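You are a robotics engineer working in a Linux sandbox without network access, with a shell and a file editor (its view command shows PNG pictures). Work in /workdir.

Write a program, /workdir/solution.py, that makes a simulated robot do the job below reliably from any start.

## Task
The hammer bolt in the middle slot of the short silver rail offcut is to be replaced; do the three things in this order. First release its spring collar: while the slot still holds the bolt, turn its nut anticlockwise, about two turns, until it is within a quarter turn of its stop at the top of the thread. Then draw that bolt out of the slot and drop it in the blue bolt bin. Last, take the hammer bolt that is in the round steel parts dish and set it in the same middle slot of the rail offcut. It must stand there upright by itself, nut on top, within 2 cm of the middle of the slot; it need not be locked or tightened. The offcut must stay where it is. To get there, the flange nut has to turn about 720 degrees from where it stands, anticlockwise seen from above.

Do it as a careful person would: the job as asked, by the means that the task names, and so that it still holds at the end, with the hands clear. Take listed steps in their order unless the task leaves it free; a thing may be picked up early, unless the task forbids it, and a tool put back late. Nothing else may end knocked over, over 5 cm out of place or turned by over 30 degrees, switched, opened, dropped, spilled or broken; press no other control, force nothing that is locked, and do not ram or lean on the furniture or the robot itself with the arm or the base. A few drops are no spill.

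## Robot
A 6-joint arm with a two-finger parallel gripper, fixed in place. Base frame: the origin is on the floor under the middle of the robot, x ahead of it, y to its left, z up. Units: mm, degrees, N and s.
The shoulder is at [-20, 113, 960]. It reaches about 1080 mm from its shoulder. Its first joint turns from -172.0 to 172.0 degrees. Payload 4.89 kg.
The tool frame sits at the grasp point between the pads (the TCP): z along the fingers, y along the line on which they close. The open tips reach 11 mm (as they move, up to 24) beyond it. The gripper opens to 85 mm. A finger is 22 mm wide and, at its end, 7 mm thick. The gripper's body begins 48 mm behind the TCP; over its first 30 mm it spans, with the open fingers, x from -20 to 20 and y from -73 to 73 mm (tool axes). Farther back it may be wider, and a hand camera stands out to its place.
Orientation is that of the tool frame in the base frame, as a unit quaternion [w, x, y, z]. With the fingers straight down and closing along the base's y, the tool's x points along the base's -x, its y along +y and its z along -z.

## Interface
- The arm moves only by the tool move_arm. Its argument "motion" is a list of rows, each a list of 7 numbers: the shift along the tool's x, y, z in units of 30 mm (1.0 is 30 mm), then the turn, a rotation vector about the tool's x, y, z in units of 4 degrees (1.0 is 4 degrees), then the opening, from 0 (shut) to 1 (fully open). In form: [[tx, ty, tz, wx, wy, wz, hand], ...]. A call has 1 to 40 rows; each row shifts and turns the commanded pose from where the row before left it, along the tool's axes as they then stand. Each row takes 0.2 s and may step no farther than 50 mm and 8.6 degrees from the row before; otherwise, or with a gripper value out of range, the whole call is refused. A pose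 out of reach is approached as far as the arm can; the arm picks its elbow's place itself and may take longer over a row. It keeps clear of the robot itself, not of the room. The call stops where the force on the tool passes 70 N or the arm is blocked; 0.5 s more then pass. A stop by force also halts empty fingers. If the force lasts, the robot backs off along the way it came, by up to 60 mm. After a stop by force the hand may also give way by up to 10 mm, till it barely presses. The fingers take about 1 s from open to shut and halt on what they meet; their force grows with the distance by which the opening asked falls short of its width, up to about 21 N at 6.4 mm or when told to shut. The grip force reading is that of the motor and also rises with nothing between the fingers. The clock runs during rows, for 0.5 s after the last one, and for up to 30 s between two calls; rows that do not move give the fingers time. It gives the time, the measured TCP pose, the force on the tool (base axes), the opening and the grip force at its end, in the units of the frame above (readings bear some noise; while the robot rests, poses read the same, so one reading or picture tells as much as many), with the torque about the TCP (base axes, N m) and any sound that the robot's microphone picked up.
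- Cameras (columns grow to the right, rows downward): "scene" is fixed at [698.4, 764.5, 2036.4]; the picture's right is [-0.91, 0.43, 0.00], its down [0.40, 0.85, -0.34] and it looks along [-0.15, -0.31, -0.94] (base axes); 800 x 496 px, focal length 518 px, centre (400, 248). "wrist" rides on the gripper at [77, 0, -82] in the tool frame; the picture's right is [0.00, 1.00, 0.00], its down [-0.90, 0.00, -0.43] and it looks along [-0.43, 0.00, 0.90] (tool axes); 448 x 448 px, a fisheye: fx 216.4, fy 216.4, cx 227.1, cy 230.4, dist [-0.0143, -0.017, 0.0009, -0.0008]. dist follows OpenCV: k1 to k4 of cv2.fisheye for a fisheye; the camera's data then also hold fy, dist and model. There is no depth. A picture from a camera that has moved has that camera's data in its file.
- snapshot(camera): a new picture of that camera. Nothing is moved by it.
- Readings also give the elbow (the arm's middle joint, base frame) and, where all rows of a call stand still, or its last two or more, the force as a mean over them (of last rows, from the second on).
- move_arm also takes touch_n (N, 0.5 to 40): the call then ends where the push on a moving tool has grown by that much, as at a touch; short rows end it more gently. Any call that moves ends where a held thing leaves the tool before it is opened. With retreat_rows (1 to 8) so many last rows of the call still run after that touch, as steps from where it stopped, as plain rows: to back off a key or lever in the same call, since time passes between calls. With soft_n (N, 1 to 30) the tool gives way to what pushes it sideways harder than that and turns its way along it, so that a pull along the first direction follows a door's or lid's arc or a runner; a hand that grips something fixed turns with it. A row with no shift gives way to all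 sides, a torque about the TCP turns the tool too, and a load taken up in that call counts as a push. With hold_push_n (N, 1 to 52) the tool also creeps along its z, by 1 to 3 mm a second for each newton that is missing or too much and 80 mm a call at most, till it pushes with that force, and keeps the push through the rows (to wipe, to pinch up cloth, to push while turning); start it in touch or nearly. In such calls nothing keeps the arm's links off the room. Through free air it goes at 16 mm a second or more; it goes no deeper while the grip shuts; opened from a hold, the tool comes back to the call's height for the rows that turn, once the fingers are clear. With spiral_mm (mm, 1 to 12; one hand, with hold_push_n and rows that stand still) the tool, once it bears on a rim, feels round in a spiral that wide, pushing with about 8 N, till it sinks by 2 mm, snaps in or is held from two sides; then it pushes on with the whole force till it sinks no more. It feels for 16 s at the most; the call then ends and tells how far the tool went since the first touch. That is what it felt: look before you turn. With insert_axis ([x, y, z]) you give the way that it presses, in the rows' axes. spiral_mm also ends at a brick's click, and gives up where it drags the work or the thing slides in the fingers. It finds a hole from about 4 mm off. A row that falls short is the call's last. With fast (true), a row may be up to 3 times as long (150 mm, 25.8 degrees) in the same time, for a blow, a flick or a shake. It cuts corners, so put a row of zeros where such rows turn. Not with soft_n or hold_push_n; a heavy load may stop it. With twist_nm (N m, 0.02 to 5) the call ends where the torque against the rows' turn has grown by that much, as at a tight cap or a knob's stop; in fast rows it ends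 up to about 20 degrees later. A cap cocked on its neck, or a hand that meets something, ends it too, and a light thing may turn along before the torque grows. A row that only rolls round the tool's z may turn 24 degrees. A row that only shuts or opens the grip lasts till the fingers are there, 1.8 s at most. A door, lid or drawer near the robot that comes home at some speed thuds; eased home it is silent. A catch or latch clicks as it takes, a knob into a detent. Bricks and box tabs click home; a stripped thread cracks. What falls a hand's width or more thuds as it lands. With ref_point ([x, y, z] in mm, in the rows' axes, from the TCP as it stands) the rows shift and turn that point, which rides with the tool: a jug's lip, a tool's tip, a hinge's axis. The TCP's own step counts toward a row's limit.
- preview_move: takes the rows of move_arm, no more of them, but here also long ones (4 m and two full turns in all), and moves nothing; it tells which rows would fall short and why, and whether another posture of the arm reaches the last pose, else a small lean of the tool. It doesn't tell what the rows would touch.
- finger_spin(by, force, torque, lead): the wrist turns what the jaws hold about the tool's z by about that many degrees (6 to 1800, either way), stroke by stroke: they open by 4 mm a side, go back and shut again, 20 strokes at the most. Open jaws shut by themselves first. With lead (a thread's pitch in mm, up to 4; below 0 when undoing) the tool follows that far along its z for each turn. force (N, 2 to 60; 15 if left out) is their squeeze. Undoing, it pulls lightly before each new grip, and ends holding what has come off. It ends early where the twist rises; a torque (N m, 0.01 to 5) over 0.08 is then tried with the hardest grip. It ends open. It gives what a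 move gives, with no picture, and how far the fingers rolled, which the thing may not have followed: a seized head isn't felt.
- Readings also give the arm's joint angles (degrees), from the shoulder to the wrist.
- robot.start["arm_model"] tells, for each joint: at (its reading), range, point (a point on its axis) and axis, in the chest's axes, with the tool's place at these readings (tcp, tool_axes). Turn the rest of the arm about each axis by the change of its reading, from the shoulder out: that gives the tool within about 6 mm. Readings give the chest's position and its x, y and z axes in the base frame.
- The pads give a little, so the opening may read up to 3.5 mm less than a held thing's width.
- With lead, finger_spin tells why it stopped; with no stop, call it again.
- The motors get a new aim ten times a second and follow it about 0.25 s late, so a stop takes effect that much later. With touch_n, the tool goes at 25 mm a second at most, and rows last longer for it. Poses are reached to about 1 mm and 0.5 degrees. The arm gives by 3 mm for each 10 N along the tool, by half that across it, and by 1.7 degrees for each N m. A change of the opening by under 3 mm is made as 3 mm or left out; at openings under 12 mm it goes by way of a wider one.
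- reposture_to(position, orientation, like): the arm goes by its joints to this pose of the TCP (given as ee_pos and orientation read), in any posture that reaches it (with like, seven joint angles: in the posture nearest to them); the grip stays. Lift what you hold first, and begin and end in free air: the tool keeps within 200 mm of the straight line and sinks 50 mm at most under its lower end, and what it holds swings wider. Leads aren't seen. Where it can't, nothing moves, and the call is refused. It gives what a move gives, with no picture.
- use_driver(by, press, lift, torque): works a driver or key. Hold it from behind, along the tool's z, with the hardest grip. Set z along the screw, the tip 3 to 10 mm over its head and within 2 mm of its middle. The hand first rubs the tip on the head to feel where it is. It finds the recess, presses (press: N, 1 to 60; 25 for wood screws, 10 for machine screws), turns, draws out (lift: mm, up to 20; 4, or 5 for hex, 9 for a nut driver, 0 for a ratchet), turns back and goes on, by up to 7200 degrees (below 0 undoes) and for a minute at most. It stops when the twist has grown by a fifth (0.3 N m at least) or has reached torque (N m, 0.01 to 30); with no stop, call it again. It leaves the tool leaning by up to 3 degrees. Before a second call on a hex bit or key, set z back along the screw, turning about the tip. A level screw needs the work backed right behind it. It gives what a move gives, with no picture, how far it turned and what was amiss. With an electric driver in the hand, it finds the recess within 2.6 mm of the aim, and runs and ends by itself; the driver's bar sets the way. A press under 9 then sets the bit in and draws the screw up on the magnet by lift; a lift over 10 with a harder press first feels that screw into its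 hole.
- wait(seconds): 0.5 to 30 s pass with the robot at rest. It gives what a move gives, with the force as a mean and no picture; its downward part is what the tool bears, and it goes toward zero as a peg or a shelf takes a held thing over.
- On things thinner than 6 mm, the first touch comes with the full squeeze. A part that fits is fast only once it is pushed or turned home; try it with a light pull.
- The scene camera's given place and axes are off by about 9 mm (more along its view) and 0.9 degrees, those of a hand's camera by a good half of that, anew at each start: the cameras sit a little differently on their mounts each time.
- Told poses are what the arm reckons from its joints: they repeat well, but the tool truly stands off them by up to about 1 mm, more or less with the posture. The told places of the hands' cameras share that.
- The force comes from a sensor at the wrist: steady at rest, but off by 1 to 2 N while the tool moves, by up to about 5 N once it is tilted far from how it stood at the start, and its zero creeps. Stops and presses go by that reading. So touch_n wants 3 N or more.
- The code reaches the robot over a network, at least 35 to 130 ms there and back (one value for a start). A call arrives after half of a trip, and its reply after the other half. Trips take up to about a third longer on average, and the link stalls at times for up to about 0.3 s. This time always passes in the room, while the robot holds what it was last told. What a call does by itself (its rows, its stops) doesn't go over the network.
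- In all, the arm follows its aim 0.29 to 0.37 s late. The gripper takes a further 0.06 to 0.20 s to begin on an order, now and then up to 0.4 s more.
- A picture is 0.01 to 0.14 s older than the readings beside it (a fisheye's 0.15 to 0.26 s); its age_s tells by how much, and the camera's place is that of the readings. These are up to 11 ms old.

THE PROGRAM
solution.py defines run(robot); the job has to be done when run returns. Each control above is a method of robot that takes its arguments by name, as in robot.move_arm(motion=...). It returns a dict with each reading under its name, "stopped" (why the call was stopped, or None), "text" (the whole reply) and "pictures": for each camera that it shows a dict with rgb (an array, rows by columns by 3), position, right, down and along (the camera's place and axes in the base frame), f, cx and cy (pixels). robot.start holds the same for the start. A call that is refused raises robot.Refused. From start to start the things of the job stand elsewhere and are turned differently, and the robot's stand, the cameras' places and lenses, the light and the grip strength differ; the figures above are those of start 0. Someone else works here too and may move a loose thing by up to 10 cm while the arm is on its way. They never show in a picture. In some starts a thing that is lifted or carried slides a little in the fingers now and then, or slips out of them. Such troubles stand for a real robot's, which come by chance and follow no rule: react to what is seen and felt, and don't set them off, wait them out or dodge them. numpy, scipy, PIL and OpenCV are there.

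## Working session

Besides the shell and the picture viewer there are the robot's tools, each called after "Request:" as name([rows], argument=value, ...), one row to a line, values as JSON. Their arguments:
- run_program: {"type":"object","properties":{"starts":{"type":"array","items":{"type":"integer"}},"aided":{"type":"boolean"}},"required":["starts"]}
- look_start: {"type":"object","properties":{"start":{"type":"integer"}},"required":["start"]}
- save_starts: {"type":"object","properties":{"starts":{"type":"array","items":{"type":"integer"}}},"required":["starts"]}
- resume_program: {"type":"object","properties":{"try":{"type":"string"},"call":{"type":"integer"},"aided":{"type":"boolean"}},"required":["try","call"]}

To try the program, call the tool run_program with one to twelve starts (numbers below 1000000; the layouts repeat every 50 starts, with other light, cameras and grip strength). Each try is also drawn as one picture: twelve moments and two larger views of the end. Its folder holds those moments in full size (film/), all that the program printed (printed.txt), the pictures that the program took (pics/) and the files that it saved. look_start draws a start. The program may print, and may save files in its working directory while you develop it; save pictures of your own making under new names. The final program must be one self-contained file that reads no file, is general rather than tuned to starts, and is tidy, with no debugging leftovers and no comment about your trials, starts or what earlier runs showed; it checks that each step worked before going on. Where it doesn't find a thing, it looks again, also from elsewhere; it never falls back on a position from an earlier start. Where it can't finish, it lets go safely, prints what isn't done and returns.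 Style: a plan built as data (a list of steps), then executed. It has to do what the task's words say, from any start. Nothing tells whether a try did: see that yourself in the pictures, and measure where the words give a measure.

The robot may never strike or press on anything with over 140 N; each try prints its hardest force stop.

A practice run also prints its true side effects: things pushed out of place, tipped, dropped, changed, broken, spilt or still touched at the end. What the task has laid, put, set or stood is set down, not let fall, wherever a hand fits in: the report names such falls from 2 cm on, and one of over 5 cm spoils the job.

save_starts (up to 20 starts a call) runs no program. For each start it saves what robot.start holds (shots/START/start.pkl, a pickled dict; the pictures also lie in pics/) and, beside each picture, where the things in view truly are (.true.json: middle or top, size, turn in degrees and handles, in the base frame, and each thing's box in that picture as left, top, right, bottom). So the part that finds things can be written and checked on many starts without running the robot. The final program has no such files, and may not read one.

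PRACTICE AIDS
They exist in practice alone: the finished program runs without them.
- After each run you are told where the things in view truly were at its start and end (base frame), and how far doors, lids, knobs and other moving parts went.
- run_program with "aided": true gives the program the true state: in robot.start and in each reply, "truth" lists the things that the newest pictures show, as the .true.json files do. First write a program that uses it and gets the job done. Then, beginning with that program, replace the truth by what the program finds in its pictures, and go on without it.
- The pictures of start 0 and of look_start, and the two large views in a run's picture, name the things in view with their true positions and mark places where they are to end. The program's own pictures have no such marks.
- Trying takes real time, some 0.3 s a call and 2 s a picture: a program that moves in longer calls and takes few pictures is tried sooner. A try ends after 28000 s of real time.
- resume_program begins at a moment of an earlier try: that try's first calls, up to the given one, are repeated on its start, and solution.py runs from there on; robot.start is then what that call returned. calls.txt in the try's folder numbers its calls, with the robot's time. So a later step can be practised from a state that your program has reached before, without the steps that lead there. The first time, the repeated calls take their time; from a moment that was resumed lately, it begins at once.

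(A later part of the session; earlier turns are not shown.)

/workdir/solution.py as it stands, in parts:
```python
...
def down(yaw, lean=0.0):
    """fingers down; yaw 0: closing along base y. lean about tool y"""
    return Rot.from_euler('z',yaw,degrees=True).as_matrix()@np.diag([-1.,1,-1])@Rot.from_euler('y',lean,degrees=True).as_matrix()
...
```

```bash
cd /workdir; mkdir -p src; cat > src/a_head.py <<'E'
"""Replace the hammer bolt in the middle slot of the rail offcut.

Lengths are in mm and angles in degrees, in the robot's base frame unless a name says otherwise.
"""
import cv2
import numpy as np
from scipy import ndimage, optimize
from scipy.spatial.transform import Rotation

UP = np.array([0.0, 0.0, 1.0])


class Trouble(Exception):
    """A step can't be finished."""


# ---------------------------------------------------------------- geometry

def wrap(angle, period=360.0):
    return (angle + period / 2) % period - period / 2


def heading(angle):
    return np.array([np.cos(np.radians(angle)), np.sin(np.radians(angle)), 0.0])


def bearing(vector):
    return float(np.degrees(np.arctan2(vector[1], vector[0])))


def turn(rotvec):
    return Rotation.from_rotvec(rotvec, degrees=True).as_matrix()


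def rotvec_of(matrix):
    return Rotation.from_matrix(matrix).as_rotvec(degrees=True)


def at_height(point, z):
    return np.array([point[0], point[1], z], float)


def fingers_down(azimuth, lean=0.0):
    """Tool axes with the camera behind the azimuth and the fingers leaning towards it."""
    return turn(UP * azimuth) @ np.diag([-1.0, 1.0, -1.0]) @ turn([0, -lean, 0])


def swing_to(direction):
    """The shortest turn that takes the vertical to this direction, as a rotation vector."""
    axis = np.cross(UP, direction)
    size = np.linalg.norm(axis)
    return axis / max(size, 1e-9) * np.degrees(np.arctan2(size, direction[2]))


def split(axes):
    """Tool axes as an azimuth and a swing away from straight down."""
    swing = swing_to(-axes[:, 2])
    return bearing(-(turn(-swing) @ axes)[:, 0]), swing


E
cat > src/b_arm.py <<'E'
# ---------------------------------------------------------------- the arm

class Arm:
    """Moves the tool to poses in the base frame and keeps track of the commanded pose."""

    FULL_OPENING = 85.0
    ELBOW_RESERVE = 9.0

    def __init__(self, robot):
        self.robot = robot
        self.reading = robot.start
        self.aim, self.aim_axes = self.place, self.axes
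        self.opening = min(self.width, self.FULL_OPENING)
        model = robot.start["arm_model"]
        column, shoulder, _, elbow, wrist, _, flange = np.array(model["point"])
        across, tool_z = np.array(model["axis"][1]), np.array(model["tool_axes"])[:, 2]
        tcp, hinge = np.array(model["tcp"]), np.array(model["axis"][5])
        self.column = column + robot.start["chest position"]
        self.side_offset = (flange - column) @ across
        self.wrist_link = abs((flange - wrist) @ hinge)
        self.hand_length = (tcp - wrist) @ tool_z
        links = (np.cross(elbow - shoulder, across), np.cross(wrist - elbow, across))
        self.longest_span = sum(map(np.linalg.norm, links)) - self.ELBOW_RESERVE

    @property
    def place(self):
        return np.array(self.reading["ee_pos"], float)

    @property
    def axes(self):
        return Rotation.from_quat(np.roll(self.reading["orientation"], -1)).as_matrix()

    @property
    def width(self):
        return self.reading["gripper_width"]

    def outward(self, place):
        """The azimuth at which the last joint stands in the middle of its range."""
        offset = np.asarray(place, float) - self.column
        return bearing(offset) - np.degrees(np.arcsin(self.side_offset / max(np.hypot(*offset[:2]), 200)))

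    def reaches(self, place, axes):
        wrist = place - self.hand_length * axes[:, 2]
        out = heading(self.outward(wrist))
        link = np.cross(axes[:, 2], np.cross(UP, out))
        link *= np.copysign(self.wrist_link, link @ out) / np.linalg.norm(link)
        span = wrist - link - self.column
        return np.hypot(span @ out, span[2]) < self.longest_span

    def within_reach(self, place, axes):
        """These axes, leaned outward as far as is needed to reach the place."""
        hinge = np.cross(heading(self.outward(place)), UP)
        leaned = [turn(hinge * lean) @ axes for lean in range(0, 60, 2)]
        return next((a for a in leaned if self.reaches(place, a)), leaned[-1])

    def _rows(self, place, axes, step, turn_step):
        (first, swing0), (last, swing1) = split(self.aim_axes), split(axes)
        out0, out1 = self.outward(self.aim), self.outward(place)
        first, last = out0 + wrap(first - out0), out1 + wrap(last - out1)
        angle = np.hypot(last - first, np.linalg.norm(swing1 - swing0))
        count = int(np.ceil(max(1, np.linalg.norm(place - self.aim) / step, angle / turn_step)))
        rows, before = [], self.aim_axes
        for share in np.arange(1, count + 1) / count:
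            after = turn(swing0 + share * (swing1 - swing0)) @ fingers_down(first + share * (last - first))
            shift = before.T @ (place - self.aim) / count
            rows.append([*(shift / 30), *(rotvec_of(before.T @ after) / 4)])
            before = after
        return rows

    def _send(self, rows, **options):
        hand = self.opening / self.FULL_OPENING
        for start in range(0, len(rows), 40):
            motion = [[float(v) for v in (*row, hand)] for row in rows[start:start + 40]]
            self.reading = self.robot.move_arm(motion=motion, **options)
            if self.reading["stopped"]:
                break
        return self.reading["stopped"]

    def move(self, place, axes=None, step=35.0, turn_step=7.5, **options):
        """Goes to the pose in a straight line. Returns why it was stopped, or None."""
        place = np.asarray(place, float)
        axes = self.aim_axes if axes is None else axes
        rest = [] if options else [[0.0] * 6]
        for _ in range(3):
            stopped = self._send(self._rows(place, axes, step, turn_step) + rest, **options)
            askew = np.linalg.norm(rotvec_of(self.axes.T @ axes)) > 1.0
            arrived = not stopped and not askew and np.linalg.norm(self.place - place) < 1.8
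            self.aim = place if arrived else self.place
            self.aim_axes = self.axes if askew or "measured one" in (stopped or "") else axes
            if arrived or stopped:
                return stopped
        raise Trouble("the arm can't reach a pose")

    def roll(self, angle, turn_step, **options):
        """Turns the upright tool about its own axis, anticlockwise seen from above."""
        count = int(np.ceil(abs(angle) / turn_step))
        stopped = self._send([[0, 0, 0, 0, 0, -angle / count / 4]] * count, **options)
        wanted = self.aim_axes @ turn([0, 0, -angle])
        if stopped or np.linalg.norm(rotvec_of(self.axes.T @ wanted)) > 1.0:
            self.aim, wanted = self.place, self.axes
        self.aim_axes = wanted
        return stopped

    def open_to(self, opening):
        self.opening = opening
        self._send([[0.0] * 6])
        return self.width

    def picture(self, camera="wrist"):
        return self.robot.snapshot(camera=camera)["pictures"][camera]


E
cat > dev.py <<'E'
import pickle
class Trace:
    def __init__(s,r):
        s.r=r; s.start=r.start; s.Refused=r.Refused; s.f=open('trace.txt','w'); s.n=0; s.log=[]; s.tag=''; s.state={k:v for k,v in r.start.items() if k!='pictures'}; s.truth=r.start.get('truth')
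    def note(s,*a): print('#',*a,file=s.f,flush=True)
    def dump(s): pickle.dump(s.log,open('log.pkl','wb'))
    def __getattr__(s,name):
        def call(**k):
            r=getattr(s.r,name)(**k); s.n+=1
            kk={a:b for a,b in k.items() if a!='motion'}
            if 'motion' in k:
                m=np.array(k['motion']); kk['n']=len(m); kk['sum']=(m.sum(0)[:6]*[30,30,30,4,4,4]).round(1).tolist(); kk['h']=round(float(m[-1,6])*85)
            if 'ee_pos' in r:
                s.state={a:b for a,b in r.items() if a!='pictures'}
                az,sw=split(Rotation.from_quat(np.roll(r['orientation'],-1)).as_matrix())
                known={'stopped','text','t','ee_pos','orientation','ft_force','moment','gripper_width','finger_force','joint angles','elbow',"joints allow a turn about the tool's z of",'chest position','chest axes','truth','pictures','mean force'}
                print(s.n,*kk.values(),'> t',r['t'],r['ee_pos'],'az',round(az,1),'tilt',round(np.linalg.norm(sw),1),'F',r['ft_force'],'Mz',r['moment'][2],'w',r['gripper_width'],r['finger_force'],'j6',r['joint angles'][-1],(r['stopped'] or '')[:50],{a:b for a,b in r.items() if a not in known} or '',file=s.f,flush=True)
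            elif name=='snapshot':
                s.truth=r.get('truth')
                s.log.append(dict(tag=s.tag,n=s.n,cam=k['camera'],pic=r['pictures'][k['camera']],state=s.state,truth=s.truth))
                print(s.n,'snap',len(s.log)-1,k['camera'],s.tag,file=s.f,flush=True)
            else: print(s.n,name,kk,r['text'][:200],file=s.f,flush=True)
            return r
        return call
E
cat > exp1.py <<'E'
def run(robot):
    r=Trace(robot);a=Arm(r)
    try: job(r,a)
    except Exception:
        import traceback; print(traceback.format_exc())
    r.dump()
def held(r,a,tag):
    r.tag=tag;a.picture();B=[t for t in r.truth if t['name']=='hammer bolt']
    if not B: print(tag,'none',a.width);return
    b=min(B,key=lambda t:np.linalg.norm(t['centre']-a.place))
    print(tag,a.reading['t'],(a.axes.T@(b['centre']-a.place)).round(0),round(wrap(b['yaw']-split(a.axes)[0],180)),b['tilt'],'w',a.width,(a.reading['stopped'] or '')[:45])
def job(r,a):
    T={t['name']:t for t in r.truth}
    c=np.array(T['rail offcut']['centre']);out=a.outward(c);psi=out+wrap(T['rail offcut']['yaw']-out,180)
    a.opening=50
    a.move(at_height(c,1080),fingers_down(psi))
    rng=np.random.default_rng(0)
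    for k in range(5):
        p=at_height(c,1030)+rng.uniform(-15,15,3);a.move(p);e=[(a.place-p).round(1)]
        for i in range(3):
            a.aim=a.place;a.move(p);e.append((a.place-p).round(1))
        r.note(*e)
    a.move(at_height(c,1030));a.move(at_height(c,981),step=10);a.open_to(0);held(r,a,'old')
    a.move(at_height(c,1010),step=4,touch_n=10);held(r,a,'out')
    a.move(at_height(c,1080),step=25);held(r,a,'up')
    b=at_height(T['bolt bin']['centre'],1080);a.move(b,a.within_reach(b,fingers_down(a.outward(b))));held(r,a,'bin')
    b[2]=1000;a.move(b,a.within_reach(b,fingers_down(a.outward(b))));held(r,a,'bin2')
    a.open_to(50);b[2]=1100;a.move(b,a.within_reach(b,fingers_down(a.outward(b))))
    a.picture('scene');d=[t for t in r.truth if t['name']=='hammer bolt' and t['centre'][2]==890]
    if not d:
        p=np.array([450,100,1200.]);a.move(p,fingers_down(0));a.picture();d=[t for t in r.truth if t['name']=='hammer bolt' and t['centre'][2]==890]
    d=d[0];out=a.outward(d['centre']);g=out+wrap(d['yaw']-out,180)
    a.move(at_height(d['centre'],1080),fingers_down(g));a.move(at_height(d['centre'],950));a.move(at_height(d['centre'],895),step=10);a.open_to(0);held(r,a,'new')
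    a.move(at_height(d['centre'],940),step=10);held(r,a,'lift')
    a.move(at_height(d['centre'],1050),step=25);held(r,a,'up')
    a.move(at_height(c,1050),fingers_down(psi));held(r,a,'over')
    a.move(at_height(c,1000),step=15);held(r,a,'pre')
E
cat src/a_head.py src/b_arm.py dev.py exp1.py > solution.py
```

```text
(no output)
```

Request:
run_program(starts=[5,10], aided=true)

```text
start 5: the program ran to its end; ended at 54 s after 40 calls; force stops 0; side effects: none; picture: runs/009_start5/film.png
truly, at the start (base frame, mm): flange nut middle [777.0, 302.0, 975.0], turned to 720.0 degrees (shut 0.0, open 3703.0); hammer bolt middle [777.0, 302.0, 965.0], turned 97.0 degrees; bolt bin middle [911.0, -220.0, 912.0], turned -119.0 degrees; rail offcut middle [777.0, 302.0, 900.0], turned 97.0 degrees
truly, at the end (base frame, mm): flange nut middle [951.0, -301.0, 866.0], turned to 720.0 degrees (shut 0.0, open 3703.0); hammer bolt middle [942.0, -296.0, 868.0], turned 45.0 degrees; bolt bin middle [911.0, -220.0, 912.0], turned -119.0 degrees; rail offcut middle [777.0, 302.0, 900.0], turned 97.0 degrees; flange nut middle [643.0, -21.0, 904.0], turned to 0.0 degrees (shut 0.0, open 3703.0); sprung washer middle [643.0, -21.0, 878.0], slid to -0.0 (shut 0.0, open 18.0); steel parts dish middle [643.0, -21.0, 871.0], turned -45.0 degrees
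truly, parts that move: flange nut turns from 0 (shut) to 3703 (open) degrees: 720 at the start, 0 to 720 on the way, 0 at the end; flange nut turns from 0 (shut) to 3703 (open) degrees: 720 at the start, 720 to 720 on the way, 720 at the end; sprung washer slides from 0 (shut) to 18 (open) mm: -0 at the start, -0 to -0 on the way, -0 at the end; flange nut turns from 0 (shut) to 3703 (open) degrees: 0 at the start, 0 to 0 on the way, 0 at the end; flange nut turns from 0 (shut) to 3703 (open) degrees: 720 at the start, 720 to 720 on the way, 720 at the end; flange nut turns from 0 (shut) to 3703 (open) degrees: 720 at the start, 720 to 720 on the way, 720 at the end; flange nut turns from 0 (shut) to 3703 (open) degrees: 720 at the start, 720 to 720 on the way, 720 at the end; flange nut turns from 0 (shut) to 3703 (open) degrees: 720 at the start, 720 to 720 on the way, 720 at the end
old 33.0 [ 0. -1. 17.] 0 0 w 25.6 
out 35.5 [ 0. -1. 16.] 0 0 w 25.6 
up 37.3 [ 0. -1. 17.] 0 0 w 25.6 
bin 41.8 [-1. -1. 16.] 0 10 w 25.6 
bin2 44.7 [-1. -1. 16.] 0 4 w 25.6 
Traceback (most recent call last):
  File "solution.py", line 199, in run
    try: job(r,a)
         ~~~^^^^^
  File "solution.py", line 228, in job
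    d=d[0];out=a.outward(d['centre']);g=out+wrap(d['yaw']-out,180)
      ~^^^
IndexError: list index out of range

start 10: the program ran to its end; ended at 63 s after 51 calls; force stops 0; side effects: bolt washer is still touched; picture: runs/009_start10/film.png
truly, at the start (base frame, mm): flange nut middle [672.0, 497.0, 975.0], turned to 720.0 degrees (shut 0.0, open 3703.0); hammer bolt middle [672.0, 497.0, 965.0], turned -27.0 degrees; bolt bin middle [556.0, -6.0, 912.0], turned 49.0 degrees; hammer bolt middle [396.0, 226.0, 890.0], turned -45.0 degrees; rail offcut middle [672.0, 497.0, 900.0], turned -27.0 degrees
truly, at the end (base frame, mm): flange nut middle [557.0, -7.0, 890.0], turned to 720.0 degrees (shut 0.0, open 3703.0); hammer bolt middle [557.0, -7.0, 880.0], turned -17.0 degrees; bolt bin middle [556.0, -6.0, 913.0], turned 49.0 degrees; hammer bolt middle [672.0, 497.0, 995.0], turned -18.0 degrees; rail offcut middle [672.0, 497.0, 900.0], turned -27.0 degrees; flange nut middle [672.0, 497.0, 1009.0], turned to 0.0 degrees (shut 0.0, open 3703.0); sprung washer middle [672.0, 497.0, 983.0], slid to -0.0 (shut 0.0, open 18.0); slotted rail middle [736.0, 749.0, 900.0], turned -45.0 degrees; marker pen middle [827.0, 205.0, 859.0], turned -20.0 degrees; short bracket middle [955.0, 276.0, 856.0], turned 25.0 degrees; ring spanner middle [777.0, 136.0, 854.0], turned -33.0 degrees; steel parts dish middle [396.0, 226.0, 871.0], turned -45.0 degrees
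truly, parts that move: flange nut turns from 0 (shut) to 3703 (open) degrees: 720 at the start, 0 to 720 on the way, 0 at the end; flange nut turns from 0 (shut) to 3703 (open) degrees: 720 at the start, 720 to 720 on the way, 720 at the end; sprung washer slides from 0 (shut) to 18 (open) mm: -0 at the start, -0 to -0 on the way, -0 at the end; flange nut turns from 0 (shut) to 3703 (open) degrees: 0 at the start, 0 to 0 on the way, 0 at the end; flange nut turns from 0 (shut) to 3703 (open) degrees: 720 at the start, 720 to 720 on the way, 720 at the end; flange nut turns from 0 (shut) to 3703 (open) degrees: 720 at the start, 720 to 720 on the way, 720 at the end; flange nut turns from 0 (shut) to 3703 (open) degrees: 720 at the start, 720 to 720 on the way, 720 at the end; flange nut turns from 0 (shut) to 3703 (open) degrees: 720 at the start, 720 to 720 on the way, 720 at the end
old 31.3 [-0. -0. 16.] 0 0 w 25.7 
out 33.6 [-1. -0. 16.] 0 0 w 25.7 
up 35.2 [-1. -0. 16.] 0 0 w 25.7 
bin 39.1 [-1. -0. 16.] 0 0 w 25.7 
bin2 41.8 [-1.  0. 16.] 0 0 w 25.7 
new 53.7 [ 0. -0.  5.] 0 0 w 36.0 
lift 55.7 [0. 0. 5.] 0 0 w 36.0 
up 57.6 [-0. -0.  5.] 0 0 w 36.0 
over 61.0 [-0. -0.  5.] 10 0 w 35.6 
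pre 62.8 [ 0. -0.  5.] 9 0 w 35.6
```

```bash
cd /workdir; grep -h "^#" runs/009_start*/trace.txt
```

```text
# [-0.3 -0.5  0.7] [ 0.3  0.3 -0.3] [ 0.4  0.3 -0.3] [-0.4 -0.3 -0.4]
# [-0.5 -0.3  0.4] [ 0.6  0.6 -0.9] [-0.3 -0.4  0.4] [-0.3 -0.4  0.4]
# [-0.4 -0.3 -0. ] [ 0.2 -0.1 -0.1] [ 0.2 -0.1 -0.1] [ 0.2 -0.1 -0.1]
# [-0.7  0.3  0.3] [0.7 0.  0.5] [-0.8  0.3 -0.7] [-0.1 -0.7  0.6]
# [ 0.6 -0.5  0.3] [-0.3  0.5  0.1] [ 0.4 -0.5  0.2] [-0.   0.5  0.3]
# [ 0.1 -0.8 -0.8] [-0.  -0.7  0.1] [0.2 0.3 0.2] [0.2 0.3 0.2]
# [ 0.  -0.1 -0.4] [ 0.  -0.1 -0.6] [ 0.1 -0.2  0.5] [-0.2  0.9  0.4]
# [-0.3  0.3 -0.4] [-0.1  0.4  0.8] [ 0.7  0.  -0.4] [-0.3  0.3 -0. ]
# [-0.5 -0.3  0.5] [-0.2  0.4 -0.7] [ 0.3 -0.6  0.4] [-0.2  0.5  0.1]
# [-0.   0.2  0.4] [-0.4  0.2 -0.9] [0.5 0.1 0.3] [-0.5  0.4  0.2]
```

```bash
cd /workdir; cat > exp1.py <<'E'
def run(robot):
    r=Trace(robot);a=Arm(r)
    try: job(r,a)
    except Exception:
        import traceback; print(traceback.format_exc()[-200:])
    r.dump()
LAST=[None]
def held(r,a,tag):
    r.tag=tag;a.picture();B=[t for t in r.truth if t['name']=='hammer bolt']
    for t in r.truth:
        if t['name'] in SEEN and t['name'] in('bolt bin','rail offcut','steel parts dish') and np.linalg.norm(np.subtract(t['centre'],SEEN[t['name']]['centre']))>8: print('MOVED',tag,SEEN[t['name']],t)
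        SEEN[t['name']]=t
    if not B: print(tag,'none',a.width);return
    b=min(B,key=lambda t:np.linalg.norm(t['centre']-a.place))
    v=np.r_[a.axes.T@(b['centre']-a.place),wrap(b['yaw']-split(a.axes)[0],180),a.width]
    if LAST[0] is None or np.abs(v-LAST[0]).max()>2 or a.reading['stopped']: print(tag,a.reading['t'],v.round(0),b['tilt'],(a.reading['stopped'] or '')[:45])
    LAST[0]=v
SEEN={}
def carry(r,a,p,R,tag,n=4):
    p0=a.aim.copy();az0,_=split(a.aim_axes);az1,_=split(R);az0=a.outward(p0)+wrap(az0-a.outward(p0));az1=a.outward(p)+wrap(az1-a.outward(p))
    for k in range(1,n+1):
        q=p0+(p-p0)*k/n;a.move(q,a.within_reach(q,fingers_down(az0+(az1-az0)*k/n)));held(r,a,f'{tag}{k}')
def job(r,a):
    T=SEEN;T.update({t['name']:t for t in r.truth})
    c=np.array(T['rail offcut']['centre']);out=a.outward(c);psi=out+wrap(T['rail offcut']['yaw']-out,180)
    a.opening=50
    p=at_height(c,1130);a.move(p,a.within_reach(p,fingers_down(out)));held(r,a,'rail_high');c=np.array(T['rail offcut']['centre'])
    a.move(at_height(c,1030),fingers_down(psi));a.move(at_height(c,975+DZ),step=10);a.open_to(0);held(r,a,'old')
    a.move(at_height(c,1010+DZ),step=4,touch_n=10);held(r,a,'out')
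    carry(r,a,at_height(c,1060),a.aim_axes,'up',1)
    b=at_height(T['bolt bin']['centre'],1060);carry(r,a,b,fingers_down(a.outward(b)),'bin')
    b=at_height(T['bolt bin']['centre'],960);a.move(b,a.within_reach(b,fingers_down(a.outward(b))),step=10,touch_n=8);held(r,a,'binlow')
    a.open_to(50);b[2]=1100;a.move(b,a.within_reach(b,fingers_down(a.outward(b))))
    p=at_height(0.3*b+0.3*c,1200);a.move(p,fingers_down(a.outward(p)));r.tag='search';a.picture();d=[t for t in r.truth if t['name']=='hammer bolt' and t['centre'][2]==890]
    if not d: a.picture('scene');d=[t for t in r.truth if t['name']=='hammer bolt' and t['centre'][2]==890]
    d=d[0];out=a.outward(d['centre']);g=out+wrap(d['yaw']+15-out,180)
    a.move(at_height(d['centre'],1080),fingers_down(g));r.tag='dish_high';a.picture();d2=[t for t in r.truth if t['name']=='hammer bolt' and t['centre'][2]==890][0]
    if d2['centre']!=d['centre']: print('SPARE MOVED',d,d2)
    d=d2
    a.move(at_height(d['centre'],950));a.move(at_height(d['centre'],904+DZ),step=10);a.open_to(0);held(r,a,'new')
    a.move(at_height(d['centre'],940),step=10);held(r,a,'lift')
    carry(r,a,at_height(d['centre'],1030+DZ),a.aim_axes,'up',2)
    carry(r,a,at_height(c,1030+DZ),fingers_down(psi+15),'over',3)
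    a.move(at_height(c,993+DZ),step=15);held(r,a,'pre')
    a.move(at_height(c,973+DZ),step=1.5,touch_n=4);held(r,a,'in');print('depth',round(a.place[2]-978.5-DZ,1))
    a.open_to(50);a.move(a.aim+UP*50);r.tag='end';a.picture()
E
(cat src/a_head.py src/b_arm.py dev.py exp1.py; echo DZ=21.5) > solution.py
```

```text
(no output)
```

Request:
run_program(starts=[5,10], aided=true)

```text
start 5: the program ran to its end; ended at 38 s after 26 calls; force stops 0; side effects: none; picture: runs/010_start5/film.png
truly, at the start (base frame, mm): flange nut middle [777.0, 302.0, 975.0], turned to 720.0 degrees (shut 0.0, open 3703.0); hammer bolt middle [777.0, 302.0, 965.0], turned 97.0 degrees; bolt bin middle [911.0, -220.0, 912.0], turned -119.0 degrees; rail offcut middle [777.0, 302.0, 900.0], turned 97.0 degrees
truly, at the end (base frame, mm): flange nut middle [913.0, -222.0, 890.0], turned to 720.0 degrees (shut 0.0, open 3703.0); bolt bin middle [911.0, -220.0, 912.0], turned -119.0 degrees; rail offcut middle [777.0, 302.0, 900.0], turned 97.0 degrees; flange nut middle [643.0, -21.0, 904.0], turned to 0.0 degrees (shut 0.0, open 3703.0); sprung washer middle [643.0, -21.0, 878.0], slid to -0.0 (shut 0.0, open 18.0); steel parts dish middle [643.0, -21.0, 871.0], turned -45.0 degrees
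truly, parts that move: flange nut turns from 0 (shut) to 3703 (open) degrees: 720 at the start, 720 to 720 on the way, 720 at the end; flange nut turns from 0 (shut) to 3703 (open) degrees: 720 at the start, 720 to 720 on the way, 720 at the end; sprung washer slides from 0 (shut) to 18 (open) mm: -0 at the start, -0 to -0 on the way, -0 at the end; flange nut turns from 0 (shut) to 3703 (open) degrees: 0 at the start, 0 to 0 on the way, 0 at the end; flange nut turns from 0 (shut) to 3703 (open) degrees: 720 at the start, 720 to 720 on the way, 720 at the end; flange nut turns from 0 (shut) to 3703 (open) degrees: 720 at the start, 720 to 720 on the way, 720 at the end; flange nut turns from 0 (shut) to 3703 (open) degrees: 720 at the start, 720 to 720 on the way, 720 at the end; flange nut turns from 0 (shut) to 3703 (open) degrees: 720 at the start, 720 to 720 on the way, 720 at the end
rail_high 4.9 [ -1.   0. 164.  84.  50.] 0 
old 11.9 [-1.  0. 30. -0. 18.] 0 
 in run
    try: job(r,a)
         ~~~^^^^^
  File "solution.py", line 232, in job
    d=d[0];out=a.outward(d['centre']);g=out+wrap(d['yaw']+15-out,180)
      ~^^^
IndexError: list index out of range

start 10: the program ran to its end; ended at 55 s after 50 calls; force stops 0; side effects: none; picture: runs/010_start10/film.png
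truly, at the start (base frame, mm): flange nut middle [672.0, 497.0, 975.0], turned to 720.0 degrees (shut 0.0, open 3703.0); hammer bolt middle [672.0, 497.0, 965.0], turned -27.0 degrees; bolt bin middle [556.0, -6.0, 912.0], turned 49.0 degrees; hammer bolt middle [396.0, 226.0, 890.0], turned -45.0 degrees; rail offcut middle [672.0, 497.0, 900.0], turned -27.0 degrees
truly, at the end (base frame, mm): flange nut middle [559.0, -5.0, 890.0], turned to 720.0 degrees (shut 0.0, open 3703.0); hammer bolt middle [559.0, -5.0, 880.0], turned -19.0 degrees; bolt bin middle [556.0, -6.0, 913.0], turned 49.0 degrees; hammer bolt middle [672.0, 497.0, 965.0], turned -26.0 degrees; rail offcut middle [672.0, 497.0, 900.0], turned -27.0 degrees; flange nut middle [672.0, 497.0, 979.0], turned to 0.0 degrees (shut 0.0, open 3703.0); sprung washer middle [672.0, 497.0, 953.0], slid to -0.0 (shut 0.0, open 18.0); slotted rail middle [736.0, 749.0, 900.0], turned -45.0 degrees; marker pen middle [827.0, 205.0, 859.0], turned -20.0 degrees; short bracket middle [955.0, 276.0, 856.0], turned 25.0 degrees; ring spanner middle [777.0, 136.0, 854.0], turned -33.0 degrees; steel parts dish middle [396.0, 226.0, 871.0], turned -45.0 degrees
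truly, parts that move: flange nut turns from 0 (shut) to 3703 (open) degrees: 720 at the start, 720 to 720 on the way, 720 at the end; flange nut turns from 0 (shut) to 3703 (open) degrees: 720 at the start, 720 to 720 on the way, 720 at the end; sprung washer slides from 0 (shut) to 18 (open) mm: -0 at the start, -0 to -0 on the way, -0 at the end; flange nut turns from 0 (shut) to 3703 (open) degrees: 0 at the start, 0 to 0 on the way, 0 at the end; flange nut turns from 0 (shut) to 3703 (open) degrees: 720 at the start, 720 to 720 on the way, 720 at the end; flange nut turns from 0 (shut) to 3703 (open) degrees: 720 at the start, 720 to 720 on the way, 720 at the end; flange nut turns from 0 (shut) to 3703 (open) degrees: 720 at the start, 720 to 720 on the way, 720 at the end; flange nut turns from 0 (shut) to 3703 (open) degrees: 720 at the start, 720 to 720 on the way, 720 at the end
rail_high 4.5 [ -1.  -0. 164. -56.  50.] 0 
old 10.5 [-1. -0. 31. -0. 18.] 0 
bin1 15.9 [-1. -1. 36.  0. 18.] 0 
bin4 21.2 [-1. -0. 45. -0. 12.] 1 
new 39.7 [ -0.  -0.  36. -13.  18.] 0 
over1 45.5 [  0.  -0.  49. -14.  11.] 0 
in 51.8 [ -0.  -1.  49. -14.  11.] 0 stopped in row 3: the force on the tool chang
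depth 13.9
```

```bash
cd /workdir; python3 - <<'E'
s=open('exp1.py').read()
s=s.replace("""d=[t for t in r.truth if t['name']=='hammer bolt' and t['centre'][2]==890]
    if not d: a.picture('scene');d=[t for t in r.truth if t['name']=='hammer bolt' and t['centre'][2]==890]
    d=d[0];out=a.outward(d['centre']);g=out+wrap(d['yaw']+15-out,180)
""","""d=[t for t in r.truth+r.start['truth'] if t['centre'][2] in (890,904,871,878) and np.linalg.norm(np.subtract(t['centre'][:2],T['bolt bin']['centre'][:2]))>140]
    d=d[0];out=a.outward(d['centre']);g=out
""").replace("    d=d2\n","    d=d2;g=out+wrap(d['yaw']+HEX-out,180)\n").replace("a.move(at_height(d['centre'],950));","a.move(at_height(d['centre'],950),fingers_down(g));").replace("d2['centre']!=d['centre']","d2['centre'][:2]!=d['centre'][:2]").replace("psi+15","psi+HEX")
open('exp1.py','w').write(s)
E
(cat src/a_head.py src/b_arm.py dev.py exp1.py; echo DZ=7;echo HEX=0) > solution.py
```

```text
(no output)
```

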